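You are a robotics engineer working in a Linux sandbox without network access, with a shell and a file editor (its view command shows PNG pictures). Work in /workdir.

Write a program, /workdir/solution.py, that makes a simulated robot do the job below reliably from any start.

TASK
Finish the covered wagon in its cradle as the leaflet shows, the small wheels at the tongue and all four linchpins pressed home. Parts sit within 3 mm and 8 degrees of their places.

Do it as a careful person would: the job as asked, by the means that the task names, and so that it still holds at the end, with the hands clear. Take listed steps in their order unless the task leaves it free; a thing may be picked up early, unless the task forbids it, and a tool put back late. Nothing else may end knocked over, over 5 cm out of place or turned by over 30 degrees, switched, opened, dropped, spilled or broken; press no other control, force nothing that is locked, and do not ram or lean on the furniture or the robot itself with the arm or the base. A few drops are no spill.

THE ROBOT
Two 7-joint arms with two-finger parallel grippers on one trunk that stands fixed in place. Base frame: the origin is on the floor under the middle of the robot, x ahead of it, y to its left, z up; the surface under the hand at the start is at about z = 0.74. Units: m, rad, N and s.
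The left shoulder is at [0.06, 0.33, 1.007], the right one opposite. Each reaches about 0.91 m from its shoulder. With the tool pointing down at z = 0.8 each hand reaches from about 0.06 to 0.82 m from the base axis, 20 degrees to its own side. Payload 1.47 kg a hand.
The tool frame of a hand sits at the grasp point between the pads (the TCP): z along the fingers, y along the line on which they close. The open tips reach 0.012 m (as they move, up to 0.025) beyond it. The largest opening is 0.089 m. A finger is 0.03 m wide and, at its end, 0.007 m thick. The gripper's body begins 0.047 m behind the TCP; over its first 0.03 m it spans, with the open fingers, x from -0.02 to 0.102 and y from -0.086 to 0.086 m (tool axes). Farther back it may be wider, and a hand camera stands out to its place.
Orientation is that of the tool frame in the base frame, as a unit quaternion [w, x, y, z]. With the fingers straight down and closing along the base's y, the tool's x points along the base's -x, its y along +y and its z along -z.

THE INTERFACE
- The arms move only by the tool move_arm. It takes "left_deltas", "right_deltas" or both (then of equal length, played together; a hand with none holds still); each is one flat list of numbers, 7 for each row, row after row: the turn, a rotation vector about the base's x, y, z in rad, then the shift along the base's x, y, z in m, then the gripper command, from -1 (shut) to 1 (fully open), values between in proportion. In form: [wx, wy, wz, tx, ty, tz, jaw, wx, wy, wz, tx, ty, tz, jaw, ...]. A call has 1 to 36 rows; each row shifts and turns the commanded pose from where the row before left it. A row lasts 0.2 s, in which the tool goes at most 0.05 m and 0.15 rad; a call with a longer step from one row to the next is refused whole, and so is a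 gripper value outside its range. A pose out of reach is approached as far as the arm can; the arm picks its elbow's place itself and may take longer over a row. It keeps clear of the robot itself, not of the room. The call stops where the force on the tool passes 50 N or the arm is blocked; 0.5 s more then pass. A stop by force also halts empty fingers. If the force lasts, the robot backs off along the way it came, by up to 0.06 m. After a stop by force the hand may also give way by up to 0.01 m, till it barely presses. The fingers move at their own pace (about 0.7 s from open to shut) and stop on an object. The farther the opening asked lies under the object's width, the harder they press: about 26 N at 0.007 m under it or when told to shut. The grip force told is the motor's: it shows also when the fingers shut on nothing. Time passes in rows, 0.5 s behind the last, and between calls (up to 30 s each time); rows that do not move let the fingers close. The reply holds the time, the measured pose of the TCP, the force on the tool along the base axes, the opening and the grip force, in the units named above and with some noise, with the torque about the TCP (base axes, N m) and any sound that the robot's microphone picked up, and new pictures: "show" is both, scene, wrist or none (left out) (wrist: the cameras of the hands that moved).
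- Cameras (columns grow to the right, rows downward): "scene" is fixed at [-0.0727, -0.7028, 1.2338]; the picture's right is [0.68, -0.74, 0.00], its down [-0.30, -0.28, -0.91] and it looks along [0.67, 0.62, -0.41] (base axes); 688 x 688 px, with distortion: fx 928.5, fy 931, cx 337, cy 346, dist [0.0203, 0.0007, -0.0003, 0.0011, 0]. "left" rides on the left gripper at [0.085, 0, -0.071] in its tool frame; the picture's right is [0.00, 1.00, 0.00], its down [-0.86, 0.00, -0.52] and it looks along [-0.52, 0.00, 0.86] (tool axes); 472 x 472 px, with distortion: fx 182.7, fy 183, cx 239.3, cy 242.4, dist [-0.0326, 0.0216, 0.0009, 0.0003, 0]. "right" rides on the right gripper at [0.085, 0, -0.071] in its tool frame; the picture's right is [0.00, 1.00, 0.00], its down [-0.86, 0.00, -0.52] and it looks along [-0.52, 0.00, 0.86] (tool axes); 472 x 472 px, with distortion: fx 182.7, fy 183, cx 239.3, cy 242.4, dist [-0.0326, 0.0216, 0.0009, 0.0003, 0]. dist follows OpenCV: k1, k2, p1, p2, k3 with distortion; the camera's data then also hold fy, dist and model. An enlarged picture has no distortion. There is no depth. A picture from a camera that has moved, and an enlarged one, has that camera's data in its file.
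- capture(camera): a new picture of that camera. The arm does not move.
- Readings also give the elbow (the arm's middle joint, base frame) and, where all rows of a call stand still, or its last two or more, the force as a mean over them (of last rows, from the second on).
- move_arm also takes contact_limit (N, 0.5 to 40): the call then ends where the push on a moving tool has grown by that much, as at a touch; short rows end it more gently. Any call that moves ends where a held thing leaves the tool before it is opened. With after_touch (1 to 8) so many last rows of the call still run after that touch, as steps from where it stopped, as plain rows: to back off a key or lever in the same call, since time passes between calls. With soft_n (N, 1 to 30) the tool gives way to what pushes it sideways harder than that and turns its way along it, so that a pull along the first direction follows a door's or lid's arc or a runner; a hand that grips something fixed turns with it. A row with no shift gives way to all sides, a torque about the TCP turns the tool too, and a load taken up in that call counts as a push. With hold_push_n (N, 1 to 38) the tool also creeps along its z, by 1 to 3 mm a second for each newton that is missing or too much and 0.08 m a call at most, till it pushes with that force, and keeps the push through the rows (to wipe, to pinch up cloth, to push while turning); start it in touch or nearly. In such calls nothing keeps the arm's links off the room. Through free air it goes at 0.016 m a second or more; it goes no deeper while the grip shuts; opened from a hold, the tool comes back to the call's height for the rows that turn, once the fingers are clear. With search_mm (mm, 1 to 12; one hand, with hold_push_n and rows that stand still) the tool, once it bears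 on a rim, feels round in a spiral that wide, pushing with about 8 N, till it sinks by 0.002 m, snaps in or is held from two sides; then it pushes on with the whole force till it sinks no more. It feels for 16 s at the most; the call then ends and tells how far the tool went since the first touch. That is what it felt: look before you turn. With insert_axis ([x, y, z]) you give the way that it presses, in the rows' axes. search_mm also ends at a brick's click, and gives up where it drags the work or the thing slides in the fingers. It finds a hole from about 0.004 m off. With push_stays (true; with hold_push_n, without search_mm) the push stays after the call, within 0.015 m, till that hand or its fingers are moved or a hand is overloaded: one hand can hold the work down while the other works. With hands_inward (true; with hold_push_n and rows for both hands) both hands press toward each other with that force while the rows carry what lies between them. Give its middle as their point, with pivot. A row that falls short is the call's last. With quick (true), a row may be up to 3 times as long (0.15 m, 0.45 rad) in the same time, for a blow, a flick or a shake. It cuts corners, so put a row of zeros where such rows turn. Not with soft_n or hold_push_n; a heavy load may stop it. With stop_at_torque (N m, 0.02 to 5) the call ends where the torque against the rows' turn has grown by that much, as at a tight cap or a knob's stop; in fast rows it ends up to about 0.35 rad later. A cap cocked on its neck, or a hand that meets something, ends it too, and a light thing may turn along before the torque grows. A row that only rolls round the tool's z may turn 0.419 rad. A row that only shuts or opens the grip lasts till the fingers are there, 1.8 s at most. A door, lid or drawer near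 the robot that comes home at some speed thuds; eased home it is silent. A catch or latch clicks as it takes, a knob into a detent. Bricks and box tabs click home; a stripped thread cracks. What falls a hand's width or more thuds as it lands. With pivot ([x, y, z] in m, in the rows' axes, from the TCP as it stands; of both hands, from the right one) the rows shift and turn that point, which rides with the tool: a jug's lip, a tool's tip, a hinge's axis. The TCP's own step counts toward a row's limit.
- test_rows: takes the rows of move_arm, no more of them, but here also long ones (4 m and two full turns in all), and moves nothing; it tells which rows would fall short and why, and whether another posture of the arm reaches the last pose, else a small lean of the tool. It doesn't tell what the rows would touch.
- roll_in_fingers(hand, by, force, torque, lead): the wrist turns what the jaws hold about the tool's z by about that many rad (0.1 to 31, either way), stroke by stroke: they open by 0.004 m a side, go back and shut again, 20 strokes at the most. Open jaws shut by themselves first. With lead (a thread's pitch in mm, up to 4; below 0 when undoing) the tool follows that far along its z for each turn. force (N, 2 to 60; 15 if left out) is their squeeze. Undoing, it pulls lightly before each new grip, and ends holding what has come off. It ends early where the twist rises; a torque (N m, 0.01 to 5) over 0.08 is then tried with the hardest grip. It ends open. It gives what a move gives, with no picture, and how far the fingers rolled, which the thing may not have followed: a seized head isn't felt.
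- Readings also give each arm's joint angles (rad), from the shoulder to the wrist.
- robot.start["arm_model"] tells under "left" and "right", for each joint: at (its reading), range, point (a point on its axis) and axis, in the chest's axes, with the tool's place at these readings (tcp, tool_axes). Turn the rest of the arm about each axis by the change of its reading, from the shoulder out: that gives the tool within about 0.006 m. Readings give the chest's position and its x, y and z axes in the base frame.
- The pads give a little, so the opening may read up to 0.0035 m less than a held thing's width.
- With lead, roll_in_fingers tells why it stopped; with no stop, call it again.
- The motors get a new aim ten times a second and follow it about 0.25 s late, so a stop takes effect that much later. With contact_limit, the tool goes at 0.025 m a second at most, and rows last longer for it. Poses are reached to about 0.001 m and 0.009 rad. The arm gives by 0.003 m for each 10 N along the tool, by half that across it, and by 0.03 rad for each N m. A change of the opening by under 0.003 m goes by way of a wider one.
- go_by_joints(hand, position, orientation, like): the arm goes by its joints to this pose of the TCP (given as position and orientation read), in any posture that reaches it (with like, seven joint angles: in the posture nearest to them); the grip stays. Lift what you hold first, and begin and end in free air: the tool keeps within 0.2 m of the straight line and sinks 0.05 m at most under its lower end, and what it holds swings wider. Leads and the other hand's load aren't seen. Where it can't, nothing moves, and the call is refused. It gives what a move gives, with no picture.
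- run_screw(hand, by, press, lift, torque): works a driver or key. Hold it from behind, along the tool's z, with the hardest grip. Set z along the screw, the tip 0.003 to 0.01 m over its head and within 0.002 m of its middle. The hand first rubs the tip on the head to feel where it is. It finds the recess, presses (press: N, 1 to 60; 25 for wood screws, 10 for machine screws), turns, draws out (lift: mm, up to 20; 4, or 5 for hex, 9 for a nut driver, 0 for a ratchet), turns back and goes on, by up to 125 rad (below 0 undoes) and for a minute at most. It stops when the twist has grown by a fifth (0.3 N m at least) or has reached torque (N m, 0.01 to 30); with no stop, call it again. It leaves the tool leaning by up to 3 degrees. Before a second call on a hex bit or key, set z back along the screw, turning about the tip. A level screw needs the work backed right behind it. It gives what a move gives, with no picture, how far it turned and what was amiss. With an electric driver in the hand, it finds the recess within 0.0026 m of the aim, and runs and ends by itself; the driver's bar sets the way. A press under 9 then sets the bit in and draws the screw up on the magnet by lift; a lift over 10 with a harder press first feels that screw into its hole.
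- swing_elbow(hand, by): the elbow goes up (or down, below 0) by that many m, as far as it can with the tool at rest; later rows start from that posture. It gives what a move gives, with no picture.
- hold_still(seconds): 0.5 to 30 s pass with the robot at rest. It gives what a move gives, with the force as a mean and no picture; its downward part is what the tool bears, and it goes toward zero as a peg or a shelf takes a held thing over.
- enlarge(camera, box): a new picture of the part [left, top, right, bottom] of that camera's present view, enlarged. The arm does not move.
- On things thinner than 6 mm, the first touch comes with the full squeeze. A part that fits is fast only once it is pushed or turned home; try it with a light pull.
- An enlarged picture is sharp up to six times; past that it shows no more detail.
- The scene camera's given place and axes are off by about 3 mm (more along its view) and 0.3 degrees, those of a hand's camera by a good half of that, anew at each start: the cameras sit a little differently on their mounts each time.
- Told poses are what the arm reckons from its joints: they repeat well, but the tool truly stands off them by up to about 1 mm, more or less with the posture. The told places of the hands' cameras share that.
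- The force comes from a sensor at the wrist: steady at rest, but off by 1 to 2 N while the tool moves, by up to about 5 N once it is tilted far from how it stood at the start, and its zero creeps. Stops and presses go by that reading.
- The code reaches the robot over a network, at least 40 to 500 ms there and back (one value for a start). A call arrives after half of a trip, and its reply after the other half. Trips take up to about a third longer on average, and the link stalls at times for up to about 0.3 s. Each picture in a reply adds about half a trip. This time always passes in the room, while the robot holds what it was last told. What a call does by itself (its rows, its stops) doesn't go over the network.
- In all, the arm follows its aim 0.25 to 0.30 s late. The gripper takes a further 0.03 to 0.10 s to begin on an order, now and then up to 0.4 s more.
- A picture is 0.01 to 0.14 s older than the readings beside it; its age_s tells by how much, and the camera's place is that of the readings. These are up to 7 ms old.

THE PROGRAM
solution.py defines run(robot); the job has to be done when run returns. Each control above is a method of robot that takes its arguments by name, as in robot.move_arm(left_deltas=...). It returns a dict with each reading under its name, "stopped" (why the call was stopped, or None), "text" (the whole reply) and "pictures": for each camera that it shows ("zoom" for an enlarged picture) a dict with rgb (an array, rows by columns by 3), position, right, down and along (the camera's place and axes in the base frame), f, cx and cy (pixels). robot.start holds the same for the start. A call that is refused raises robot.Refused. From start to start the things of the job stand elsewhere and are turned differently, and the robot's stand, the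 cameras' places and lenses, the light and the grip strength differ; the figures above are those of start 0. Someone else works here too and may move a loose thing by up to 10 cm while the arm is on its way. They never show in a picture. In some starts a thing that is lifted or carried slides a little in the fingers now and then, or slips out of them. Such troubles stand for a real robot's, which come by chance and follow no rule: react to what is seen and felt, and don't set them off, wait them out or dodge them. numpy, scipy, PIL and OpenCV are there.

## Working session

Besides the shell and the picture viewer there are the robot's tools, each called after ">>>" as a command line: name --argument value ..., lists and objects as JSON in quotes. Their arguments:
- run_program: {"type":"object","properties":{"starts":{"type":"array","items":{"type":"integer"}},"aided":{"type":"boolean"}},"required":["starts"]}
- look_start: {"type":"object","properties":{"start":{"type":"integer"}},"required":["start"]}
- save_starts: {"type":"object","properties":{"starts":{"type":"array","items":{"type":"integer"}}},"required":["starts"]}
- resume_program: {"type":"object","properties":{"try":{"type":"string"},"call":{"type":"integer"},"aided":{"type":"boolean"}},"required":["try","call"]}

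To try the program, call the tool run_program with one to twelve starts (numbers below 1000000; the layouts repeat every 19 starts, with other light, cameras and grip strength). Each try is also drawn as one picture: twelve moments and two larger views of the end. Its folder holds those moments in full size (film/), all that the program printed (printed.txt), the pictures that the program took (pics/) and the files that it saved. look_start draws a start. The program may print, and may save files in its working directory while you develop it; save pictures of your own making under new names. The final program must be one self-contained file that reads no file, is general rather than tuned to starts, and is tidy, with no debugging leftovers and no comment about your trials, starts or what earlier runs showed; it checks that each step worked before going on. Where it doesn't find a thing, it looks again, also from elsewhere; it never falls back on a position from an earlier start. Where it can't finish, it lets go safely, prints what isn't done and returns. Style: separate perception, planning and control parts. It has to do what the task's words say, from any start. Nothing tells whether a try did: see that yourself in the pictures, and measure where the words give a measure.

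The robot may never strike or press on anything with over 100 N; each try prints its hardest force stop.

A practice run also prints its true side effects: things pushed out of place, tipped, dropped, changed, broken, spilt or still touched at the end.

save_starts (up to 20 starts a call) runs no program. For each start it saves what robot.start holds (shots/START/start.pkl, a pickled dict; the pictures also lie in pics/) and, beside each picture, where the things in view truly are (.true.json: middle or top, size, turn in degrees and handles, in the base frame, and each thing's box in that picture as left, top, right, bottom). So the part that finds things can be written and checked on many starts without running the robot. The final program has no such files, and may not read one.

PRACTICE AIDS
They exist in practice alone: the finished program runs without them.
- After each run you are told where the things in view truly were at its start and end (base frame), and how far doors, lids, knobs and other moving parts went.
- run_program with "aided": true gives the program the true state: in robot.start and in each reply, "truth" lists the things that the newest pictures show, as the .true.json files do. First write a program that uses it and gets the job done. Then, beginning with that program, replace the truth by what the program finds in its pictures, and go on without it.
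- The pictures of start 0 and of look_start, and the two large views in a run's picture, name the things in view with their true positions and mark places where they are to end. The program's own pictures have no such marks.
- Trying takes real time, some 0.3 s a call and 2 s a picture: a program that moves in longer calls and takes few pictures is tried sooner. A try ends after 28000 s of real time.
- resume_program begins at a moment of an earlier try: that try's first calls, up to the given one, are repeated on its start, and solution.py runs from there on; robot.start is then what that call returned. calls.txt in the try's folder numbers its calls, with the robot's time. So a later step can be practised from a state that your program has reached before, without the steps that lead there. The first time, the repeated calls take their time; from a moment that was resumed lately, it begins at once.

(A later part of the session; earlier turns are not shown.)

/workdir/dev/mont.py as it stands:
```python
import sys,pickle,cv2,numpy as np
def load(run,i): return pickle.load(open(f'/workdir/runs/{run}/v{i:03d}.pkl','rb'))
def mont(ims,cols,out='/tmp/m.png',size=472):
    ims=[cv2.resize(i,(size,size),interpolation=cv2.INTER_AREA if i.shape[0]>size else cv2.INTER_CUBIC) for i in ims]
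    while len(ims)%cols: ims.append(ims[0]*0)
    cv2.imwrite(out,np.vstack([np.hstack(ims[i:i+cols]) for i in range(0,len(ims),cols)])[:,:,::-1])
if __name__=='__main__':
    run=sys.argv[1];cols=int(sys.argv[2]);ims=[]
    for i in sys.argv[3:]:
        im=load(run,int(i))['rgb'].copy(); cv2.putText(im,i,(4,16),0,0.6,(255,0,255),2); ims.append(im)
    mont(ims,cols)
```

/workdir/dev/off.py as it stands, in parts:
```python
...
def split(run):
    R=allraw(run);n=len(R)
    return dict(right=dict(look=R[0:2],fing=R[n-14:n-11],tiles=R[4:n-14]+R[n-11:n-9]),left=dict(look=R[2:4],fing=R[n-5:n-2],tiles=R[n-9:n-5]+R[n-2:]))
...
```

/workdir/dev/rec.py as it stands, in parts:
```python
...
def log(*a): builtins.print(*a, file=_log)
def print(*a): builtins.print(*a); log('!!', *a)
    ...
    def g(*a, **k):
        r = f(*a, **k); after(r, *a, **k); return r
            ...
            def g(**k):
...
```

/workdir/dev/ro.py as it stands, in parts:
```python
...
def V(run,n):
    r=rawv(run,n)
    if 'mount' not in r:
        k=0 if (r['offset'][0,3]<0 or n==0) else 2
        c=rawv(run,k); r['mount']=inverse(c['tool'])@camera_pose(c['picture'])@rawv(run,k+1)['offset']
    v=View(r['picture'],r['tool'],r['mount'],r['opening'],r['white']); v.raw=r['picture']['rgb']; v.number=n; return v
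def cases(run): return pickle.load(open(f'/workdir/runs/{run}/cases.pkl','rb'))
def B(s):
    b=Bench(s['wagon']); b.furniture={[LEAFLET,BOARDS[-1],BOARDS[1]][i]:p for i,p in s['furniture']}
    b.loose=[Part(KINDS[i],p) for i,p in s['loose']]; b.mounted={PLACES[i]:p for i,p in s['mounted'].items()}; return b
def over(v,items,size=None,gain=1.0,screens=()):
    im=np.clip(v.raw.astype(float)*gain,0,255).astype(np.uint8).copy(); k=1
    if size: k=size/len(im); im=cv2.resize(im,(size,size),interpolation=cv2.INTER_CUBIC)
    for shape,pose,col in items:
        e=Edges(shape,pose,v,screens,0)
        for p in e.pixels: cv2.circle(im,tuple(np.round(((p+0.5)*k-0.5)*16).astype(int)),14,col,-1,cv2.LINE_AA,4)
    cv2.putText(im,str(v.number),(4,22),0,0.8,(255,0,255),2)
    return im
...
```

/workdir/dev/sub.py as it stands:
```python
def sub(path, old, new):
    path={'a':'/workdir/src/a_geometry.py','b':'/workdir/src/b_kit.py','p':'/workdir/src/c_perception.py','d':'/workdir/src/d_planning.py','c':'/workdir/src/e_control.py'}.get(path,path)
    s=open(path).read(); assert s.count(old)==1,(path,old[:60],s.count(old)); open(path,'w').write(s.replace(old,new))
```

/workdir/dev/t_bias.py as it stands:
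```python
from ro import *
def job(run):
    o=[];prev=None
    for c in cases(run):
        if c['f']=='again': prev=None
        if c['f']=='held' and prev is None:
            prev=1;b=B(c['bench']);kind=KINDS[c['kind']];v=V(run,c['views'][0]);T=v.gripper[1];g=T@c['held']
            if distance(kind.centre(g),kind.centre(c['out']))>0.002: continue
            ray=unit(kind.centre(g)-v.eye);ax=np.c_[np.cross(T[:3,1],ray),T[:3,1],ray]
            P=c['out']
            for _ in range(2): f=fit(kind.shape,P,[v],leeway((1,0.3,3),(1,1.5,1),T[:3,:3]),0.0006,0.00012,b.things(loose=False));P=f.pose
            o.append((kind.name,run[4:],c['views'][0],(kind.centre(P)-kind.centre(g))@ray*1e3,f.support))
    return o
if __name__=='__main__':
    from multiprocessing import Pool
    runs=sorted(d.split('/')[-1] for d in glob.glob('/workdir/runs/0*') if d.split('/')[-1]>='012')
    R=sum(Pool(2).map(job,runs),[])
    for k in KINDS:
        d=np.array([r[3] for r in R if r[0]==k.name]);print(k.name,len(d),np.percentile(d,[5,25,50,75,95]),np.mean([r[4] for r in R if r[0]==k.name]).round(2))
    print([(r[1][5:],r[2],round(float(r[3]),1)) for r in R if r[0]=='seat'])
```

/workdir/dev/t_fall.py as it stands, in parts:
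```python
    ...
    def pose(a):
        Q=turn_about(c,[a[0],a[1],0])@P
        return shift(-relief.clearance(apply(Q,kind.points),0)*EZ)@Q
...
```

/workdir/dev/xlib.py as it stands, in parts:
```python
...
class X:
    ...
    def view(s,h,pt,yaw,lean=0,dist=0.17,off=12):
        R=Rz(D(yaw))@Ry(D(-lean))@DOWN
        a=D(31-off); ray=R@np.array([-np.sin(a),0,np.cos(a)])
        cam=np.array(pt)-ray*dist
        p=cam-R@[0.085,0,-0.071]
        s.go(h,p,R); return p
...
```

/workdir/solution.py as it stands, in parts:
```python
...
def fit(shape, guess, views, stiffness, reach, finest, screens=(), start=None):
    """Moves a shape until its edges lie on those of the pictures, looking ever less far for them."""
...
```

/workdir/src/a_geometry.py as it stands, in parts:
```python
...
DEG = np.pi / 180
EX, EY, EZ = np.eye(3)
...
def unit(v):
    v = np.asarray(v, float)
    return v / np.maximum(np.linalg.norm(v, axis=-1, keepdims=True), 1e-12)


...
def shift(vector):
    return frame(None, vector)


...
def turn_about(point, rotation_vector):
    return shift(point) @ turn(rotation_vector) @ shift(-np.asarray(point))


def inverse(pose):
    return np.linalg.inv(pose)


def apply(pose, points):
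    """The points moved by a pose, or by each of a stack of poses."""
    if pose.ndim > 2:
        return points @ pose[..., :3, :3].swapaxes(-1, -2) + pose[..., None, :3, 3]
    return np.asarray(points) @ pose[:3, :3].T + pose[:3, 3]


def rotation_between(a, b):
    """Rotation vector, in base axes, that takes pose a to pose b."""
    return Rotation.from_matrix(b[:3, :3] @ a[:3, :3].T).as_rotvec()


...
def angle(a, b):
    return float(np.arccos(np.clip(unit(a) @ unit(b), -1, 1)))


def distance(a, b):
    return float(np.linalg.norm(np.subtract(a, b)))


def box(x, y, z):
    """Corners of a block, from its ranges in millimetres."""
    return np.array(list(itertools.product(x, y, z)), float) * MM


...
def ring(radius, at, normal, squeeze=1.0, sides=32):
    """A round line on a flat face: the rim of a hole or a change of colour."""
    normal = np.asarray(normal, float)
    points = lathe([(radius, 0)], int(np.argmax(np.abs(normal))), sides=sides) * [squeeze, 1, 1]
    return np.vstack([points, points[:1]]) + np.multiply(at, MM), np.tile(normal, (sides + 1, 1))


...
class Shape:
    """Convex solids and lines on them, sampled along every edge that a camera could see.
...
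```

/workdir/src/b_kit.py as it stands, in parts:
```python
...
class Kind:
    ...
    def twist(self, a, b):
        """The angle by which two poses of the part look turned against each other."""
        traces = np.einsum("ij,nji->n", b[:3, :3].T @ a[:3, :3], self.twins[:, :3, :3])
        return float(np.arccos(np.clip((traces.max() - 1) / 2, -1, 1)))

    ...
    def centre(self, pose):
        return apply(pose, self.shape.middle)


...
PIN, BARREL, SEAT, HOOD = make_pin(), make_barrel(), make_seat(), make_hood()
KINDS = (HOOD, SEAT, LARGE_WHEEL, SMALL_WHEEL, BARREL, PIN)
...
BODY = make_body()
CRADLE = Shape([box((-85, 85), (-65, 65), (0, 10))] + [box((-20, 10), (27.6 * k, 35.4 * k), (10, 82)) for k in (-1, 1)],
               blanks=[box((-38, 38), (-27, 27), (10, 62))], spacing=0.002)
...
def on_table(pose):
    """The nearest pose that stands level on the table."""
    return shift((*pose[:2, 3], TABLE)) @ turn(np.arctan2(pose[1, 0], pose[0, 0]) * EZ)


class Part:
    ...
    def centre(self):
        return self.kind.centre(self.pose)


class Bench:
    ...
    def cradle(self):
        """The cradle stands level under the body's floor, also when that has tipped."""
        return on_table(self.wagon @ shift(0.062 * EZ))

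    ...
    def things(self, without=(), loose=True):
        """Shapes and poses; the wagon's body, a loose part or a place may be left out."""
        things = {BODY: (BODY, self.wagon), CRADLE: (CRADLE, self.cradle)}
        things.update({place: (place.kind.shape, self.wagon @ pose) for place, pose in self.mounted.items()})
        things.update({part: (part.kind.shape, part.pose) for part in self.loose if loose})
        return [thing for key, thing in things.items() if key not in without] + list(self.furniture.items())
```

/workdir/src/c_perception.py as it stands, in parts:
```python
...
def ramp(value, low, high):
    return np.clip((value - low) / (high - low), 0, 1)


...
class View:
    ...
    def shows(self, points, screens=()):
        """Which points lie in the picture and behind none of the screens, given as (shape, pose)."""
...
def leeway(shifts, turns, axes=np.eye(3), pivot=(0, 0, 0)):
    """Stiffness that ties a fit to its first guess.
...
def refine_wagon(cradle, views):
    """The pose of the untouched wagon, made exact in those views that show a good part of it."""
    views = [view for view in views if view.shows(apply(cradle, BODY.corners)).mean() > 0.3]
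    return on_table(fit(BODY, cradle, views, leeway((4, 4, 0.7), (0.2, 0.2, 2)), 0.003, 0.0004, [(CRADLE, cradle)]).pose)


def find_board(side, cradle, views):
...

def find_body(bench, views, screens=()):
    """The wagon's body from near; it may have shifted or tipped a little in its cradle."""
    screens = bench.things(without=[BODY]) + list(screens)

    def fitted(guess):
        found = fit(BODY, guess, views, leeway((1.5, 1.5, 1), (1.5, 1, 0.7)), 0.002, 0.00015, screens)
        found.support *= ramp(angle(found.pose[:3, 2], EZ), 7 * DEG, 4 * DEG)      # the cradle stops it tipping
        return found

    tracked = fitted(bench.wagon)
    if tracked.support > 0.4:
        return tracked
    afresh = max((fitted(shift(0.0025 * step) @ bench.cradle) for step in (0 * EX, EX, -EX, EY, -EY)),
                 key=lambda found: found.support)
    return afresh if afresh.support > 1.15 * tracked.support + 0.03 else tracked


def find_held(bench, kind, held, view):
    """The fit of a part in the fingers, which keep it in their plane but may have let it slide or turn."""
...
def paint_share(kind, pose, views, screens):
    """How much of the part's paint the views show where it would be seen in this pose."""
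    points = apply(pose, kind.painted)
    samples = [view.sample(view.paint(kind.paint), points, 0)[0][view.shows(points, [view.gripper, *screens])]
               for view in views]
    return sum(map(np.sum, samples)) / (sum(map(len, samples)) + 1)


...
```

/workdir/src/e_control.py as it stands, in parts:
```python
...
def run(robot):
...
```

```bash
cd /workdir/dev; export OMP_NUM_THREADS=1 OPENBLAS_NUM_THREADS=1; cat > t_hoodbody.py <<'E'
from ro import *
def job(run):
    o=[];cs=cases(run);first=[c for c in cs if c['f']=='parts'][0];C=B(first['bench']).cradle
    W={}
    for c in cs:
        if c['f']=='body' and any(i==0 for i,p in c['screens']):
            b=B(c['bench']);vs=[V(run,k) for k in c['views']]
            screens=b.things(without=[BODY])+[(KINDS[i].shape,p) for i,p in c['screens']]
            if len(vs)==1: W={}; prior=b.wagon
            l=f"{run[4:]:9s} {len(vs)} prev{(apply(prior,0.09*EZ)-apply(C,0.09*EZ))*1e3}"
            for key,(sc,reach) in enumerate(((1,0.002),(0.5,0.0012),(0.3,0.0008))):
                f=fit(BODY,W.get(key,b.wagon),vs,leeway((1.5,1.5,1),(1.5,1,0.7))/sc**2,reach,0.00015,screens);W[key]=f.pose
                l+=f" | s{f.support:.2f} {(apply(f.pose,0.09*EZ)-apply(C,0.09*EZ))*1e3}"
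            if len(vs)==2:o.append(l)
    return o
if __name__=='__main__':
    from multiprocessing import Pool
    np.set_printoptions(precision=1,floatmode='fixed',sign=' ')
    runs=sys.argv[1:] or sorted(d.split('/')[-1] for d in glob.glob('/workdir/runs/0*') if d.split('/')[-1]>='012')
    for o in Pool(2).imap(job,runs):
        for l in o: print(l,flush=True)
E
python3 t_hoodbody.py
```

```text
start9    2 prev[-0.5 -0.6 -0.3] | s0.50 [-0.7 -0.1 -0.3] | s0.50 [-0.7 -0.1 -0.3] | s0.50 [-0.7 -0.1 -0.4]
start19   2 prev[ 1.2  1.1 -0.3] | s0.31 [ 1.4  1.5  0.0] | s0.33 [ 1.4  1.5 -0.1] | s0.32 [ 1.4  1.5 -0.1]
start31   2 prev[-0.9 -0.3  0.3] | s0.41 [-1.8  0.4  0.0] | s0.41 [-1.8  0.3  0.1] | s0.41 [-1.7  0.3  0.2]
start32   2 prev[ 0.6  0.4  0.1] | s0.41 [ 1.9  1.1  3.1] | s0.34 [ 0.9  1.7 -0.3] | s0.35 [ 0.9  1.7 -0.3]
start22   2 prev[-1.3  1.3 -0.4] | s0.46 [-1.0  1.3 -0.7] | s0.47 [-1.1  1.3 -0.6] | s0.44 [-1.2  1.3 -0.5]
start26   2 prev[-1.0  1.1  0.2] | s0.40 [-2.3  1.4  2.4] | s0.33 [-2.7  1.6  1.1] | s0.46 [-1.5  1.6 -0.1]
start25   2 prev[ 0.8 -1.2  0.9] | s0.55 [ 0.1 -0.1  0.1] | s0.55 [ 0.1 -0.1  0.1] | s0.55 [ 0.1 -0.1  0.3]
start27   2 prev[ 1.1  0.3  0.0] | s0.46 [ 1.6  0.3  0.2] | s0.46 [ 1.6  0.3  0.2] | s0.46 [ 1.6  0.3  0.2]
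start42   2 prev[ 1.7  1.4  1.1] | s0.35 [ 1.2  1.5  0.7] | s0.35 [ 1.2  1.5  0.6] | s0.35 [ 1.2  1.5  0.7]
start10   2 prev[ 0.4  0.1  0.2] | s0.46 [-0.4 -0.0  0.1] | s0.46 [-0.4 -0.0  0.1] | s0.45 [-0.4 -0.0  0.1]
start1    2 prev[-0.0  1.1  0.7] | s0.37 [ 0.1  1.4  0.3] | s0.37 [ 0.1  1.3  0.2] | s0.36 [ 0.1  1.4  0.3]
start16   2 prev[-0.4 -1.4  0.1] | s0.52 [ 1.2 -1.2 -0.8] | s0.52 [ 1.2 -1.2 -0.7] | s0.52 [ 1.2 -1.2 -0.5]
start14   2 prev[-0.7  1.2  0.6] | s0.43 [-1.3  0.6  0.1] | s0.43 [-1.2  0.6  0.2] | s0.43 [-1.2  0.6  0.4]
start15   2 prev[-1.0  1.6 -0.4] | s0.52 [-0.5  0.9  0.2] | s0.51 [-0.5  0.9  0.1] | s0.51 [-0.5  0.9 -0.0]
start18   2 prev[ 0.3 -0.0  0.8] | s0.53 [ 0.0  0.3  0.5] | s0.54 [ 0.0  0.3  0.6] | s0.53 [ 0.1  0.3  0.6]
start2    2 prev[-0.7 -0.5 -0.1] | s0.51 [-0.3 -0.6 -0.3] | s0.51 [-0.3 -0.6 -0.3] | s0.51 [-0.3 -0.6 -0.3]
start100  2 prev[ 0.6  0.7 -0.4] | s0.31 [ 0.9  0.6 -1.2] | s0.30 [ 0.8  0.6 -1.0] | s0.30 [ 0.8  0.6 -0.8]
start101  2 prev[-1.2  1.0 -0.3] | s0.51 [-1.2  0.6 -0.5] | s0.51 [-1.2  0.6 -0.4] | s0.52 [-1.2  0.6 -0.5]
start102  2 prev[-0.2  1.8  0.2] | s0.37 [-2.2  3.0 -0.4] | s0.45 [-0.6  2.9 -1.0] | s0.43 [-0.6  2.9 -0.7]
start103  2 prev[-3.6  0.6 -1.5] | s0.48 [-2.3  1.0 -0.2] | s0.48 [-2.3  1.0 -0.2] | s0.48 [-2.4  0.9 -0.4]
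start106  2 prev[-0.7 -0.5 -0.4] | s0.45 [-0.4 -0.2 -0.1] | s0.44 [-0.5 -0.2 -0.1] | s0.45 [-0.5 -0.2 -0.1]
start107  2 prev[-1.7  1.5  0.6] | s0.54 [-2.4  1.0  0.2] | s0.54 [-2.3  1.0  0.3] | s0.54 [-2.3  0.9  0.3]
start108  2 prev[ 0.3  0.8 -0.2] | s0.54 [ 0.6 -0.3 -1.1] | s0.53 [ 0.6 -0.3 -1.0] | s0.53 [ 0.7 -0.3 -0.9]
start109  2 prev[-1.3 -0.3  0.4] | s0.46 [-1.7 -0.4 -0.4] | s0.45 [-1.7 -0.4 -0.4] | s0.45 [-1.7 -0.3 -0.3]
```

```bash
cd /workdir/dev; export OMP_NUM_THREADS=1 OPENBLAS_NUM_THREADS=1; python3 - <<'E'
from sub import sub
sub('p','''def find_body(bench, views, screens=()):
    """The wagon's body from near; it may have shifted or tipped a little in its cradle."""
    screens = bench.things(without=[BODY]) + list(screens)

    def fitted(guess):
        found = fit(BODY, guess, views, leeway((1.5, 1.5, 1), (1.5, 1, 0.7)), 0.002, 0.00015, screens)
        found.support *= ramp(angle(found.pose[:3, 2], EZ), 7 * DEG, 4 * DEG)      # the cradle stops it tipping
        return found

    tracked''','''def find_body(bench, views, load=()):
    """The wagon's body from near, past what the hand holds; it may have shifted or tipped a little in its cradle."""
    screens = bench.things(without=[BODY]) + list(load)

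    def fitted(guess, freedom=1.0):
        stiffness = leeway((1.5, 1.5, 1), (1.5, 1, 0.7)) / freedom ** 2
        found = fit(BODY, guess, views, stiffness, 0.002 * freedom, 0.00015, screens)
        found.support *= ramp(angle(found.pose[:3, 2], EZ), 7 * DEG, 4 * DEG)      # the cradle stops it tipping
        return found

    if any(shape is HOOD.shape for shape, _ in load):      # too little shows to overturn what is known
        return fitted(bench.wagon, 0.35)
    tracked''')
sub('p','''    views = [view for view in views if view.shows(apply(cradle, BODY.corners)).mean() > 0.3]
    return on_table(fit(BODY, cradle, views, leeway((4, 4, 0.7), (0.2, 0.2, 2)), 0.003, 0.0004, [(CRADLE, cradle)]).pose)
''','''    views = [view for view in views if view.shows(apply(cradle, BODY.corners)).mean() > 0.3]
    found = fit(BODY, cradle, views, leeway((4, 4, 0.7), (0.2, 0.2, 2)), 0.003, 0.0004, [(CRADLE, cradle)])
    return on_table(found.pose)
''')
E
sed -i 's/(1,0.002),(0.5,0.0012),(0.3,0.0008)/(1,0.002),(0.35,0.0007)/' t_hoodbody.py; python3 t_hoodbody.py | awk -F'|' '{print $1 "|" $3}' | egrep "start(26|102|32|103|16|25|108) "; python3 t_bias.py; grep -n "^seat" -A32 /workdir/runs/019_start106/log.txt | cut -c1-170
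```

```text
start32   2 prev[ 0.6  0.4  0.1] | s0.34 [ 0.9  1.7 -0.3]
start26   2 prev[-1.0  1.1  0.2] | s0.47 [-1.5  1.6 -0.1]
start25   2 prev[ 0.8 -1.2  0.9] | s0.56 [ 0.1 -0.1  0.2]
start16   2 prev[-0.4 -1.4  0.1] | s0.22 [-0.6 -1.4 -0.2]
start102  2 prev[-0.2  1.8  0.2] | s0.44 [-0.6  2.9 -0.7]
start103  2 prev[-3.6  0.6 -1.5] | s0.48 [-2.3  0.9 -0.3]
start108  2 prev[ 0.3  0.8 -0.2] | s0.53 [ 0.7 -0.3 -0.9]
hood 28 [-0.83 -0.04  0.13  0.38  0.88] 0.39
seat 27 [-0.74  0.35  0.77  1.24  2.14] 0.48
large wheel 52 [-1.14 -0.73 -0.4  -0.13  0.27] 0.5
small wheel 55 [-1.17 -0.73 -0.35 -0.02  0.46] 0.52
barrel 53 [-1.38 -0.79 -0.24  0.08  1.06] 0.46
linchpin 117 [-0.67  0.23  0.64  0.96  1.65] 0.51
[('9', 96, -1.9), ('19', 96, -0.4), ('31', 125, 0.1), ('32', 127, -0.9), ('22', 96, 0.3), ('26', 119, 0.5), ('25', 127, 0.6), ('42', 124, 1.4), ('42', 127, 0.8), ('10', 172, 1.2), ('17', 176, 0.1), ('1', 175, -0.4), ('16', 162, 1.3), ('16', 188, 1.1), ('16', 214, 1.0), ('14', 96, 0.7), ('15', 98, 1.2), ('18', 118, 1.2), ('2', 96, 2.5), ('100', 118, 1.3), ('101', 99, 1.2), ('102', 138, 0.6), ('103', 96, 1.5), ('106', 96, 2.4), ('107', 99, 0.4), ('108', 99, 0.9), ('109', 96, 0.7)]
107:seat [call 515, 1193s] left c0.3 short0 lean-15 cant-0 cam-74 held [-0.3  0.0 13.7] at [-66.2 267.1  27.0]
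108-  again [94, 95] m0.71 [-1.2  1.4  0.0][ 0.0 -0.0 -0.3] low9.0 tw0
109-  held 96 s0.47 L398 [-0.2 -0.0  0.9][-0.3  0.1 -0.0]
110-  body [97] s0.51 L713 [-0.7 -0.4 -0.8][0.1 0.1 0.2] #531
111-  held 98 s0.43 L398 [-0.1 -0.0  0.3][0.2 0.1 0.1]
112-  body [97, 99] s0.36 L1019 [-0.6 -0.0 -0.6][-0.1  0.4  0.4] #534
113- 9.5:0.2/0.1a0.2 8.4:0.2/0.1a0.6 7.4:-0.0/0.1a0.1 7.0:2.4/0.7a0.2 6.9:4.7/1.9a0.2 6.9:3.9/0.3a0.3 False lean-16 cant0 cam0 off [ 0.3 -0.3  6.9]
114-  held 100 s0.51 L398 [-0.3 -0.1  0.4][0.5 0.4 0.5]
115-  body [101] s0.50 L490 [-0.5 -0.2 -0.6][0.1 0.4 0.2] #545
116- 9.3:-0.1/0.4a0.6 8.5:-0.2/0.5a0.6 7.3:-0.3/0.3a0.4 7.2:-0.1/0.3a1.0 6.5:1.0/0.4a0.5 6.4:3.6/0.4a1.0 False lean-16 cant0 cam1 off [ 0.1 -0.6  6.4]
117-  held 102 s0.52 L399 [-0.2 -0.1  0.2][0.2 0.1 0.2]
118-  body [103] s0.49 L486 [-0.4 -0.2 -0.4][-0.1  0.4  0.2] #556
119- 9.6:0.1/0.2a0.2 7.7:0.5/0.5a0.2 6.9:0.5/0.3a0.3 6.5:1.5/0.4a0.4 6.5:3.0/0.6a0.3 False lean-16 cant1 cam1 off [0.1 0.1 6.5]
120-  held 104 s0.52 L399 [-0.1  0.0  0.1][0.3 0.2 0.2]
121-  body [105] s0.51 L485 [-0.5 -0.3 -0.6][0.0 0.2 0.2] #566
122- 9.8:0.2/0.2a0.7 8.6:0.3/0.4a0.5 7.2:0.1/0.2a0.5 6.8:1.6/0.4a0.4 6.6:4.5/1.1a0.5 6.6:4.5/0.8a0.5 6.6:4.2/0.4a0.5 False lean-16 cant1 cam1 off [ 0.0 -0.6  6.6]
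123-  held 106 s0.50 L379 [-0.1 -0.0  0.2][0.3 0.2 0.3]
124-  body [107] s0.46 L483 [-0.8 -0.1 -0.5][-0.1  0.2  0.3] #578
125- 9.6:0.1/0.3a0.7 8.4:0.1/0.0a0.2 7.1:0.3/0.2a0.5 6.6:1.0/0.3a0.4 6.4:4.3/1.1a0.3 6.5:2.9/1.4a0.4 6.5:3.1/0.7a0.4 False lean-16 cant1 cam1 off [0.1 0.5 6.5]
126-  held 108 s0.53 L386 [-0.2 -0.0  0.2][-0.1  0.2 -0.2]
127-  body [109] s0.51 L486 [-0.5 -0.2 -0.7][-0.0  0.3  0.1] #590
128- 9.9:-0.1/0.1a0.2 7.7:0.1/0.3a0.2 6.6:0.1/0.2a0.4 6.4:1.6/0.5a0.5 6.1:4.4/1.1a0.3 6.1:4.4/1.1a0.3 6.3:2.8/1.0a0.2 6.3:2.9/0.1a0.4 False lean-17 cant1 cam1 off [-0.2  
129-  held 110 s0.53 L384 [-0.1 -0.0  0.1][-0.1  0.0 -0.1]
130-  body [111] s0.44 L480 [-0.5 -0.0 -0.4][-0.1  0.2  0.2] #603
131- 9.9:0.4/0.3a0.2 7.9:0.2/0.2a0.3 6.8:0.5/0.4a0.2 5.6:0.3/0.6a0.3 4.9:1.0/0.2 3.2:0.4/0.4 1.0:0.3/0.7 -0.0:0.3/0.4 True lean-17 cant1 cam1 off [-0.1 -0.1 -0.0]
132-  body [112] s0.59 L541 [-0.8 -0.5 -0.4][-0.0  0.3  0.3] #617
133-  mounted seat 112 s0.41 p0.89 L379 [-0.7 -0.0 -0.9][ 0.0 -0.6  0.7]
134-hood [call 617, 1359s] right c0.9 short0 lean0 cant-0 cam-106 held [0.0 0.0 3.9] at [ 194.3 -293.7   30.0]
135-  again [113, 114] m0.80 [-0.3  1.0  0.0][-0.0 -0.0 -0.1] low0.0 tw0
136-  held 115 s0.34 L913 [0.0 0.1 0.1][0.1 0.5 0.1]
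137-  body [116] s0.56 L542 [-0.4 -0.1 -0.2][0.2 0.1 0.2] #634
138-  held 117 s0.35 L913 [-0.0  0.0  0.0][-0.0  0.0 -0.0]
139-  body [116, 118] s0.45 L839 [-0.4 -0.1 -0.1][ 0.2 -0.1  0.1] #637
```

```bash
cd /workdir/dev; export OMP_NUM_THREADS=1 OPENBLAS_NUM_THREADS=1; python3 - <<'E'
from sub import sub
sub('p','''    if any(shape is HOOD.shape for shape, _ in load):      # too little shows to overturn what is known
        return fitted(bench.wagon, 0.35)
    tracked = fitted(bench.wagon)
''','''    tracked = fitted(bench.wagon)
    if any(shape is HOOD.shape for shape, _ in load):      # too little shows to overturn what is known
        return max(tracked, fitted(bench.wagon, 0.35), key=lambda found: found.support)
''')
E
cat > t_seat.py <<'E'
from ro import *
def seatshape(a,b,c):
    return Shape([box((-23+a, 23-a), (-10.6, 11), (0, 16)), box((-25+b, 25-b), (-12.6, 12), (16, 20)),
                   box((-25+c, 25-c), (7.6, 12), (20, 36))], [ring(2.85, (x, 0, 0), -EZ) for x in (-14, 14)])
VAR=[(0,0,0),(0.15,0.2,0.2),(0.3,0.2,0.2),(0.15,0.3,0.3),(0.3,0.3,0.3),(0,0.3,0.3)]
SH=[seatshape(*v) for v in VAR]
def job(run):
    o=[];prev=None
    for c in cases(run):
        if c['f']=='again': prev=None
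        if c['f']=='held' and prev is None:
            prev=1;b=B(c['bench']);kind=KINDS[c['kind']]
            if kind is not SEAT: continue
            v=V(run,c['views'][0]);T=v.gripper[1];g=T@c['held']
            if distance(kind.centre(g),kind.centre(c['out']))>0.002: continue
            ray=unit(kind.centre(g)-v.eye);row=[]
            for sh in SH:
                P=c['out']
                for _ in range(2): f=fit(sh,P,[v],leeway((1,0.3,3),(1,1.5,1),T[:3,:3]),0.0006,0.00012,b.things(loose=False));P=f.pose
                row.append(((kind.centre(P)-kind.centre(g))@ray*1e3,f.support))
            o.append(row)
    return o
if __name__=='__main__':
    from multiprocessing import Pool
    runs=sorted(d.split('/')[-1] for d in glob.glob('/workdir/runs/0*') if d.split('/')[-1]>='012')
    R=np.array(sum(Pool(2).map(job,runs),[]))
    for k,v in enumerate(VAR): print(v,np.percentile(R[:,k,0],[5,25,50,75,95]),R[:,k,0].std().round(2),R[:,k,1].mean().round(3))
E
python3 t_seat.py
```

```text
(0, 0, 0) [-0.74  0.35  0.77  1.24  2.14] 0.91 0.48
(0.15, 0.2, 0.2) [-0.84  0.01  0.66  1.34  1.9 ] 0.92 0.472
(0.3, 0.2, 0.2) [-1.77 -0.01  0.71  1.33  2.18] 1.16 0.47
(0.15, 0.3, 0.3) [-0.89  0.02  0.57  1.27  2.05] 0.95 0.472
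(0.3, 0.3, 0.3) [-1.57 -0.13  0.69  1.29  2.3 ] 1.14 0.471
(0, 0.3, 0.3) [-0.46  0.21  0.7   1.06  2.05] 0.85 0.482
```

```bash
cd /workdir/dev; cat > tries.py <<'E'
import sys,re,glob,collections
runs=sys.argv[1:] or sorted(d.split('/')[-1] for d in glob.glob('/workdir/runs/0*') if d.split('/')[-1]>='012')
C=collections.defaultdict(collections.Counter)
for r in runs:
    kind=None;n=0
    for l in open(f'/workdir/runs/{r}/log.txt'):
        m=re.match(r'([a-z ]+) \[call',l)
        if m: kind=m[1].split()[-1];n=0
        if ' False ' in l: n+=1
        if ' True ' in l: C[kind][n+1]+=1;n=0
        if 'does not go on' in l: C[kind]['X']+=1
for k,c in C.items(): print(k,sorted(c.items(),key=str))
E
python3 tries.py; grep -n "gripped\|hidden = \|HOOD.shape for" /workdir/src/*.py
```

```text
wheel [('X', 2), (1, 104), (2, 4), (4, 2)]
linchpin [(1, 111)]
barrel [(1, 53)]
seat [(1, 22), (2, 1), (3, 1), (7, 1)]
hood [(1, 24)]
/workdir/src/a_geometry.py:163:        hidden = np.zeros(len(points), bool)
/workdir/src/c_perception.py:480:    if any(shape is HOOD.shape for shape, _ in load):      # too little shows to overturn what is known
```

```bash
cd /workdir/dev; export OMP_NUM_THREADS=1 OPENBLAS_NUM_THREADS=1; cat > t_anchor.py <<'E'
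from ro import *
def job(run):
    o=[];anchor=None;last=None
    for c in cases(run):
        if c['f']!='held': continue
        kind=KINDS[c['kind']];v=V(run,c['views'][0]);T=v.gripper[1]
        first=last is None or not np.allclose(last,c['held'],atol=1e-7)
        if first: anchor=c['held'];n=0;new=inverse(T)@c['out']
        else:
            n+=1;f=find_held(B(c['bench']),kind,anchor,v);new=inverse(T)@f.pose
            o.append((kind.name,run[4:],c['views'][0],n,(kind.centre(new)-kind.centre(inverse(T)@c['out']))*1e3,kind.twist(new,inverse(T)@c['out'])/DEG,f.support))
        if distance(kind.centre(new),kind.centre(anchor))>0.002 or kind.twist(new,anchor)>3*DEG: anchor=new
        last=inverse(T)@c['out']
    return o
if __name__=='__main__':
    from multiprocessing import Pool
    runs=sorted(d.split('/')[-1] for d in glob.glob('/workdir/runs/0*') if d.split('/')[-1]>='013')
    R=sum(Pool(2).map(job,runs),[])
    for k in KINDS:
        d=np.array([r[4] for r in R if r[0]==k.name and r[3]==1]);print(k.name,len(d),d.mean(0),d.std(0))
    for r in R:
        if np.linalg.norm(r[4])>0.6 or r[5]>1.5: print(r[0],r[1],r[2],r[3],r[4],round(r[5],1),round(r[6],2))
E
python3 t_anchor.py
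```

```text
hood 23 [ 0.   -0.01 -0.  ] [0.01 0.01 0.02]
seat 26 [ 0.48 -0.02  0.51] [1.66 0.08 3.4 ]
large wheel 53 [-0.02 -0.    0.02] [0.05 0.   0.05]
small wheel 55 [-0.03 -0.    0.03] [0.06 0.   0.06]
barrel 51 [-0.08 -0.01  0.09] [0.32 0.01 0.32]
linchpin 108 [ 0.03 -0.02 -0.03] [0.13 0.07 0.12]
linchpin start19 77 1 [-0.05 -0.25  0.05] 1.8 0.4
linchpin start32 108 1 [-0.09  0.3   0.09] 2.0 0.53
barrel start26 114 1 [-2.14  0.01  2.01] 1.9 0.75
barrel start27 88 1 [-0.39 -0.03  0.48] 0.1 0.52
linchpin start1 170 1 [-0.82 -0.3   0.76] 2.2 0.45
seat start14 98 1 [ 0.58 -0.12 -0.73] 1.5 0.35
seat start2 98 1 [ 0.64  0.24 -0.83] 0.6 0.51
seat start2 100 2 [ 0.81  0.32 -1.08] 1.0 0.47
seat start2 102 3 [ 0.85  0.3  -1.13] 1.0 0.47
seat start100 120 1 [ 8.73 -0.11 17.45] 5.7 0.39
linchpin start101 80 1 [ 0.34  0.35 -0.34] 2.3 0.54
seat start106 100 2 [ 0.58  0.06 -0.78] 1.4 0.45
seat start106 102 3 [ 0.68  0.13 -0.93] 1.7 0.46
seat start106 104 4 [ 0.76  0.09 -1.05] 2.1 0.47
seat start106 106 5 [ 1.09  0.11 -1.42] 2.3 0.44
seat start106 108 6 [ 1.04  0.16 -1.43] 2.4 0.44
seat start106 110 7 [ 1.1   0.18 -1.56] 2.3 0.44
linchpin start107 40 1 [-0.77  0.03  0.57] 2.0 0.44
linchpin start108 80 1 [-0.05 -0.23  0.03] 1.6 0.41
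barrel start109 84 1 [-0.59 -0.01  0.77] 0.4 0.4
```

```bash
cd /workdir/runs; grep -B4 -A7 "held 114 " 014_start26/log.txt | cut -c1-190; echo; grep -B5 -A6 "held 120 " 019_start100/log.txt | cut -c1-190; echo; grep -B4 -A5 "held 170 " 017_start1/log.txt | cut -c1-190;  echo; grep -B4 -A10 "held 98 " 018_start2/log.txt | cut -c1-190
```

```text
right barrel [call 534, 1161s] left c7.7 short4 lean45 cant0 cam31 held [-9.8  0.0 23.2] at [109.1 237.6  14.0]
  again [110, 111] m0.89 [ 0.4 -1.4 -0.1][ 0.0 -0.0 -1.1] low-0.1 tw1
  held 112 s0.65 L97 [-0.5  0.1 -0.0][0.1 1.1 0.1]
  body [113] s0.53 L348 [-1.0  1.2  0.5][-0.1 -0.2  0.3] #552
  held 114 s0.64 L99 [-0.1  0.0  0.1][-0.0  0.0 -0.1]
  body [113, 115] s0.55 L720 [-1.0  1.1  0.6][-0.1 -0.2  0.3] #555
 9.6:0.4/0.1a0.5 8.5:0.3/0.3a0.3 7.6:0.4/0.2a0.1 6.6:0.5/0.1a0.2 4.7:0.5/0.2a0.2 3.4:0.2/0.1 1.3:0.4/0.1 0.7:0.4/0.2 -0.6:0.7/0.3 True lean44 cant-0 cam-75 off [ 0.4  0.5 -0.6]
  body [116] s0.54 L378 [-0.9  1.2  0.8][-0.1 -0.1  0.3] #570
  mounted right barrel 116 s0.73 p0.96 L120 [-0.4  0.5 -4.1][ 1.2 -0.2  0.0]
seat [call 570, 1232s] left c0.7 short0 lean22 cant0 cam-83 held [-0.3  0.0 13.5] at [-179.6  327.7   18.0]
  again [117, 118] m0.75 [-0.2  1.5 -0.5][0.0 0.0 0.4] low-0.5 tw0
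  held 119 s0.56 L425 [-0.6  0.0  0.1][-0.1  0.7  0.1]

  mounted right barrel 115 s0.43 p0.54 L232 [-0.1  0.1  0.5][-0.3  0.3  0.0]
seat [call 564, 1249s] left c0.0 short0 lean0 cant-0 cam-55 held [-0.3  0.0 16.1] at [-177.4   34.8   18.0]
  again [116, 117] m0.81 [-1.2  0.6  0.0][ 0.0  0.0 -0.2] low0.0 tw0
  held 118 s0.53 L433 [ 0.2 -0.0  1.1][-0.1  0.6  0.2]
  body [119] s0.67 L673 [ 0.5  0.0 -0.4][0.2 0.0 0.0] #580
  held 120 s0.32 L432 [-0.3  0.1  0.4][ 0.1 -0.5 -0.0]
  body [119, 121] s0.67 L1117 [ 0.4  0.2 -0.5][0.3 0.5 0.1] #583
 10.2:0.4/0.1a0.5 9.4:-0.0/0.3a0.7 9.3:0.0/0.1a0.8 8.5:-0.2/0.1a0.6 6.7:0.2/0.4a1.0 5.6:0.1/0.2a0.7 4.4:0.1/0.1 3.1:-0.0/0.1 0.9:0.2/0.2 -0.0:0.1/0.2 True lean-1 cant-0 cam-0 off [-0.6  0.2 
  body [122] s0.65 L669 [ 0.8  0.2 -0.5][0.2 0.0 0.2] #599
  mounted seat 122 s0.45 p0.83 L380 [-0.3  0.4 -0.7][-0.1 -0.4 -0.0]
hood [call 599, 1296s] right c1.3 short0 lean-8 cant4 cam-48 held [0.0 0.0 3.9] at [  70.2 -387.8   35.8]
  again [123, 124] m0.56 [-14.5 -44.3  -6.6][-2.7 -7.1 -6.4] low-0.8 tw10

left rear linchpin [call 717, 1661s] right c9.8 short0 lean60 cant0 cam90 held [-8.1  0.0 28.6] at [ -6.8 280.3  15.0]
  again [166, 167] m0.88 [-0.1 -1.0  0.0][ 0.0 -0.0 -1.0] low9.0 tw1
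  held 168 s0.50 L77 [ 0.2  0.0 -0.1][ 0.3 -0.5 -0.2]
  body [169] s0.63 L341 [-0.2  1.5  1.2][ 1.4  0.1 -0.7] #734
  held 170 s0.53 L70 [ 0.8  0.1 -0.7][ 1.0  0.4 -0.7]
  body [169, 171] s0.59 L550 [-0.2  1.9  1.0][ 1.4  0.2 -0.6] #737
 16.1:0.1/0.0a0.1 15.0:0.1/0.4a0.1 14.5:1.0/0.2a0.4 12.9:-0.2/0.2a0.4 11.6:0.7/0.2a0.3 10.8:1.2/0.2 9.7:2.0/1.1 7.6:2.0/0.7 6.5:3.4/1.1 5.7:4.2/1.3 4.4:5.6/0.9 3.7:6.8/1.1 0.4:5.8/1.1SNAP -0
  body [172] s0.63 L306 [-0.1  2.0  1.4][1.4 0.2 0.1] #760
  mounted left rear linchpin 172 s0.70 p0.97 L51 [ 0.0 -0.1 -0.2][ 0.1  0.1 -0.1]
seat [call 760, 1805s] right c1.1 short0 lean-23 cant-0 cam-143 held [-0.3  0.0 13.7] at [-195.0  448.6   18.0]

seat [call 501, 969s] left c0.2 short0 lean-7 cant-0 cam-93 held [-0.3  0.0 13.6] at [-111.4   99.9   18.0]
  again [94, 95] m0.79 [-0.5  0.5  0.0][ 0.0 -0.0  0.6] low0.0 tw1
  held 96 s0.50 L392 [-0.7 -0.1  0.9][0.4 0.3 0.1]
  body [97] s0.61 L714 [-0.7 -0.6 -0.1][-0.0 -0.0  0.2] #521
  held 98 s0.57 L392 [-0.3 -0.1  0.4][-0.2  0.6 -0.0]
  body [97, 99] s0.54 L1077 [-0.7 -0.5  0.1][ 0.1 -0.0  0.2] #524
 9.5:-0.2/0.2a0.5 8.6:-0.1/0.5a0.5 7.3:0.1/0.6a0.5 6.9:0.7/0.4a0.3 6.5:2.7/0.4a0.7 False lean-8 cant0 cam0 off [-0.2 -0.4  6.5]
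  held 100 s0.53 L392 [-0.1 -0.0  0.1][0.1 0.1 0.0]
  body [101] s0.50 L522 [-0.8 -0.4  0.0][0.2 0.1 0.2] #534
 9.4:-0.3/0.3a0.3 9.5:-0.3/0.4a0.8 8.3:-0.2/0.5a0.3 7.0:-0.1/0.5a0.1 6.5:0.7/0.5a0.1 6.4:4.1/0.8a0.3 6.4:3.8/0.7a0.3 6.4:2.4/1.3a0.4 6.3:4.4/0.4a0.1 False lean-9 cant0 cam0 off [-0.1  0.0  6
  held 102 s0.53 L392 [-0.1 -0.0  0.1][0.1 0.1 0.1]
  body [103] s0.51 L530 [-1.0 -0.4  0.1][ 0.1 -0.2  0.1] #548
 9.9:-0.2/0.5a0.4 9.7:0.1/0.3a0.9 8.5:0.0/0.0a0.4 7.4:0.0/0.2a0.3 6.3:0.0/0.1a0.5 4.5:-0.0/0.1a0.7 3.5:-0.2/0.1 1.2:-0.2/0.1 0.3:0.0/0.4 True lean-8 cant0 cam0 off [-0.4  0.5  0.3]
  body [104] s0.62 L575 [-0.7 -0.5 -0.1][0.1 0.0 0.3] #563
  mounted seat 104 s0.37 p0.83 L381 [-0.4  0.5 -0.8][-0.2 -0.3  0.2]
```

```bash
cd /workdir/dev; export OMP_NUM_THREADS=1 OPENBLAS_NUM_THREADS=1; cat > t_v.py <<'E'
from ro import *
ims=[]
for run,n in (('019_start100',120),('014_start26',114)):
    cs=[c for c in cases(run) if c['f']=='held'];i=[c['views'][0] for c in cs].index(n);c=cs[i];kind=KINDS[c['kind']]
    v=V(run,n);f=find_held(B(c['bench']),kind,cs[i-1]['held'],v)
    v0=V(run,cs[i-1]['views'][0])
    ims+=[over(v0,[(kind.shape,cs[i-1]['out'],(0,255,255))],520,1.5),over(v,[(kind.shape,c['out'],(0,255,255))],520,1.5),over(v,[(kind.shape,f.pose,(255,0,0))],520,1.5)]
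mont(ims,3,size=520)
E
python3 t_v.py
```

```text
(no output)
```

View /tmp/m.png

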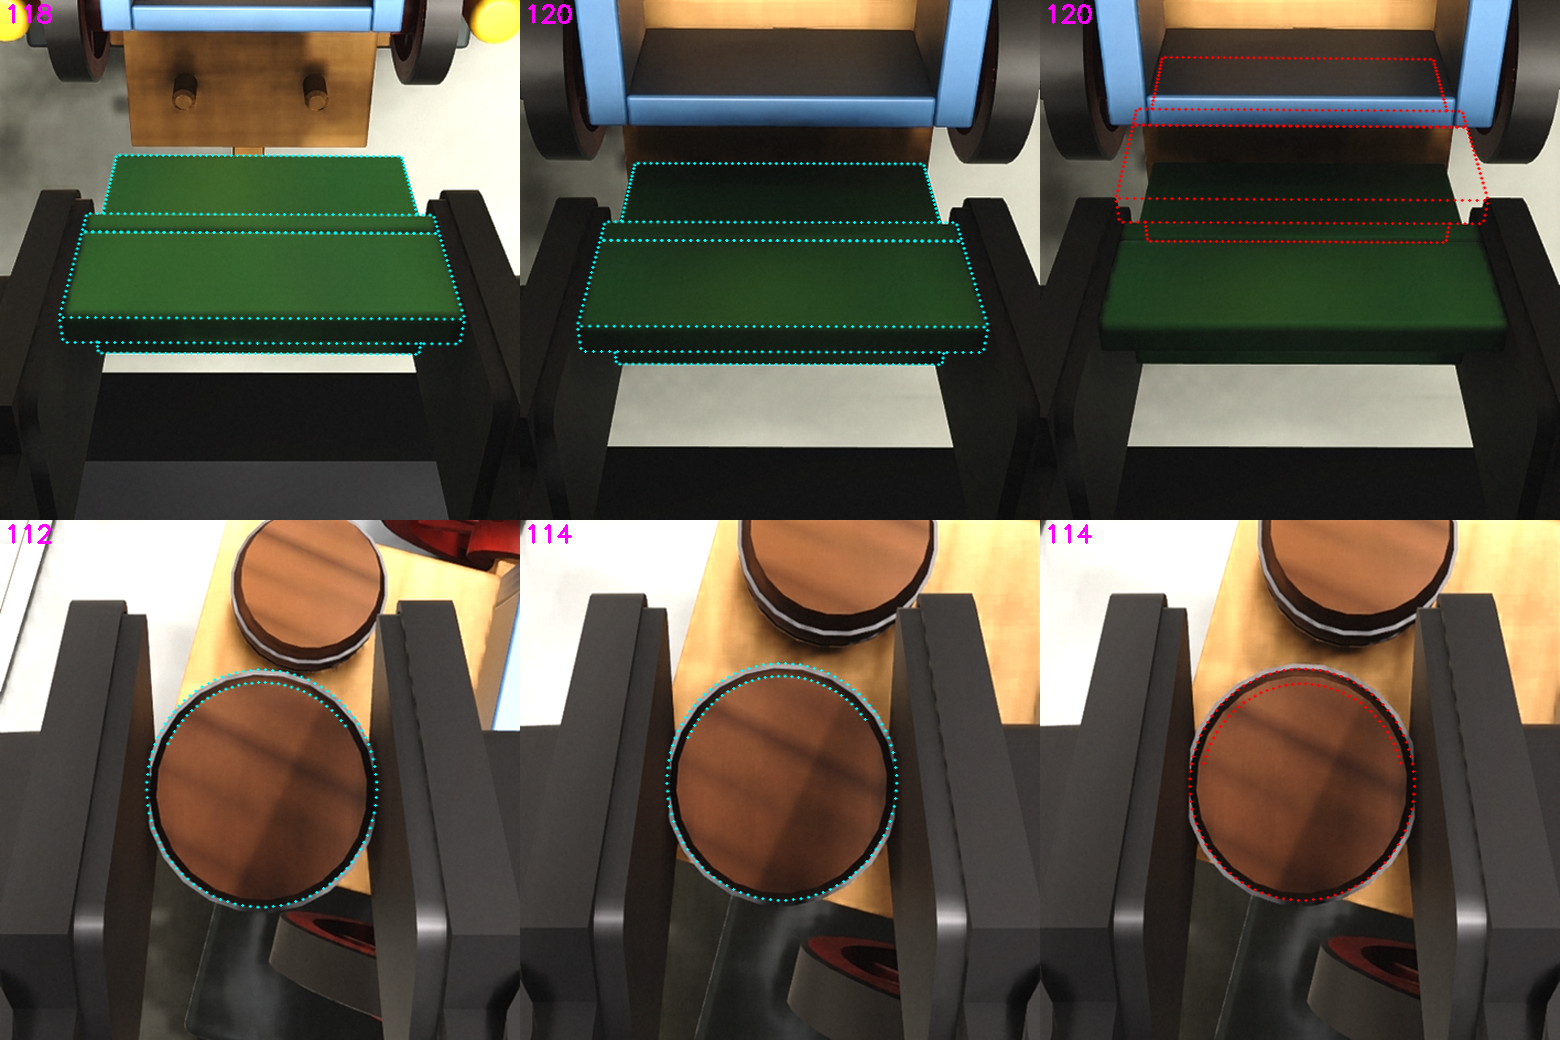

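```bash
cd /workdir/dev; export OMP_NUM_THREADS=1 OPENBLAS_NUM_THREADS=1; cat > t_slid.py <<'E'
from ro import *
def both(bench, kind, held, view):
    tool, screens = view.gripper[1], bench.things(loose=False)
    guess, axes = tool @ held, tool[:3, :3]
    firm = fit(kind.shape, guess, [view], leeway((0.4, 0.15, 0.4), (1, 1.5, 1), axes), 0.001, 0.00012, screens)
    middle = kind.centre(guess)
    across = unit(np.cross(axes[:, 1], middle - view.eye))
    starts = [shift(slide * across) @ turn_about(middle, pitch * axes[:, 1]) @ guess
              for slide in 0.0036 * np.arange(-3, 5) for pitch in (0, -0.25, 0.25)]
    loose = leeway((2, 0.2, 3), (2, 8, 2), axes)
    return [firm]+[fit(kind.shape, guess, [view], loose, 0.002, 0.00012, screens, start) for start in starts]
def job(run):
    o=[];last=None
    for c in cases(run):
        if c['f']!='held': continue
        kind=KINDS[c['kind']];v=V(run,c['views'][0]);T=v.gripper[1];b=B(c['bench'])
        first=last is None or not np.allclose(last,c['held'],atol=1e-7);last=inverse(T)@c['out']
        if first: anchor=c['held']
        for tag,held in (('run',c['held']),)+((('anchor',anchor),) if not first else ()):
            F=both(b,kind,held,v)
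            o.append(dict(run=run,n=c['views'][0],tag=tag,first=first,kind=c['kind'],T=T,eye=v.eye,held=held,out=last,fits=[(inverse(T)@f.pose,f.support,f.length,paint_share(kind,f.pose,[v],b.things(loose=False))) for f in F]))
        if distance(kind.centre(last),kind.centre(anchor))>0.002 or kind.twist(last,anchor)>3*DEG: anchor=last
    return o
if __name__=='__main__':
    from multiprocessing import Pool
    runs=sorted(d.split('/')[-1] for d in glob.glob('/workdir/runs/0*') if d.split('/')[-1]>='013')
    pickle.dump(sum(Pool(2).map(job,runs,1),[]),open('slid.pkl','wb'))
E
time python3 t_slid.py; cat > t_slid2.py <<'E'
from ro import *
np.set_printoptions(precision=1,floatmode='fixed',sign=' ')
for r in pickle.load(open('slid.pkl','rb')):
    k=KINDS[r['kind']];firm=r['fits'][0];s=max(r['fits'][1:],key=lambda f:f[1])
    if s[1]>1.15*firm[1]+0.03:
        d=(k.centre(s[0])-k.centre(r['held']))*1e3;g=-r['T'][2,:3]
        print(f"{r['run'][9:]:4s}{r['n']:4d} {r['tag'][0]}{int(r['first'])} {k.name[:6]:6s} s{firm[1]:.2f}>{s[1]:.2f} p{firm[3]:.2f}>{s[3]:.2f} d{d[[0,2]]} dir{np.arctan2(d[0],d[2])/DEG:5.0f} g{np.arctan2(g[0],g[2])/DEG:4.0f} pitch{rotation_between(r['held'],s[0])[1]/DEG:4.0f} tw{k.twist(r['held'],s[0])/DEG:3.0f}")
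E
python3 t_slid2.py
```

```text
19    68 r1 linchp s0.44>0.54 p0.35>0.34 d[-1.5  1.4] dir  -47 g  -0 pitch   0 tw  2
31    78 r1 small  s0.11>0.51 p0.86>0.87 d[ 1.0 -7.4] dir  173 g  -0 pitch   0 tw  0
32    60 r1 large  s0.14>0.44 p0.67>0.69 d[ 0.1 -5.4] dir  179 g  -0 pitch   0 tw  0
32   103 r1 linchp s0.27>0.34 p0.09>0.11 d[-0.3 -0.0] dir -100 g  30 pitch  -0 tw  2
23    62 a0 large  s0.16>0.48 p0.85>0.85 d[ 0.7 -3.9] dir  171 g  -0 pitch  -0 tw  0
26   114 a0 barrel s0.62>0.75 p0.97>0.97 d[-2.7  2.1] dir  -52 g -44 pitch   3 tw  3
27    64 r0 large  s0.14>0.40 p0.94>0.89 d[-0.1 -2.8] dir -178 g -15 pitch   1 tw  1
27    64 a0 large  s0.15>0.40 p0.95>0.89 d[ 0.5 -3.5] dir  172 g -15 pitch   1 tw  1
27    66 r0 large  s0.13>0.38 p0.94>0.87 d[-0.3 -2.8] dir -173 g -14 pitch   0 tw  0
27    66 a0 large  s0.13>0.38 p0.94>0.87 d[-0.3 -2.8] dir -173 g -14 pitch   0 tw  0
10   138 a0 linchp s0.38>0.48 p0.74>0.80 d[-1.1 -0.3] dir -106 g  -8 pitch  -1 tw  1
11    89 r0 linchp s0.46>0.57 p0.49>0.46 d[ 0.2 -0.3] dir  143 g   8 pitch  -0 tw  1
11    89 a0 linchp s0.46>0.56 p0.48>0.46 d[-0.2 -0.7] dir -167 g   8 pitch   0 tw  2
1     25 r0 small  s0.10>0.30 p0.57>0.66 d[-0.1 -4.6] dir -179 g  -0 pitch   0 tw  0
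1     25 a0 small  s0.10>0.29 p0.56>0.66 d[ 0.2 -5.0] dir  177 g  -0 pitch  -0 tw  0
1     93 r1 linchp s0.08>0.55 p0.21>0.35 d[-0.8  3.3] dir  -14 g  -0 pitch   0 tw  1
1    170 r0 linchp s0.42>0.53 p0.47>0.46 d[ 0.8 -0.7] dir  134 g  31 pitch   0 tw  1
2     30 r1 large  s0.11>0.52 p0.81>0.82 d[ 0.6 -7.6] dir  176 g  -0 pitch  -0 tw  0
14    89 r1 barrel s0.14>0.44 p0.72>0.67 d[ 1.5  1.8] dir   39 g -22 pitch  13 tw 13
15    91 r1 barrel s0.32>0.48 p0.76>0.79 d[ 1.4  1.5] dir   44 g -22 pitch   7 tw  7
18   125 r1 hood   s0.06>0.38 p0.33>0.57 d[-1.3 16.5] dir   -5 g  -0 pitch   0 tw  0
2     30 r1 large  s0.12>0.55 p0.82>0.81 d[ 0.6 -6.5] dir  175 g   0 pitch  -0 tw  0
100  120 a0 seat   s0.31>0.39 p0.94>0.68 d[  8.6  19.0] dir   24 g   1 pitch   6 tw  6
100  125 r1 hood   s0.13>0.23 p0.36>0.33 d[ 0.2  0.4] dir   30 g   0 pitch  -3 tw  3
101   80 a0 linchp s0.44>0.54 p0.41>0.41 d[ 0.7 -0.4] dir  116 g  30 pitch   0 tw  1
102   60 r1 small  s0.04>0.57 p0.80>0.83 d[ -0.4 -10.9] dir -178 g  -0 pitch   0 tw  0
103   75 r1 linchp s0.19>0.48 p0.47>0.49 d[-1.7 -1.0] dir -121 g   0 pitch   0 tw  1
103   77 a0 linchp s0.16>0.50 p0.52>0.56 d[-1.4 -1.4] dir -135 g   1 pitch   0 tw  0
107   40 a0 linchp s0.33>0.44 p0.43>0.40 d[-0.7  1.0] dir  -35 g   8 pitch  -1 tw  2
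107   92 r1 barrel s0.47>0.59 p0.74>0.76 d[ 1.8 -1.5] dir  130 g -67 pitch  -4 tw  4
real	6m37.630s
user	12m58.982s
sys	0m1.977s
```

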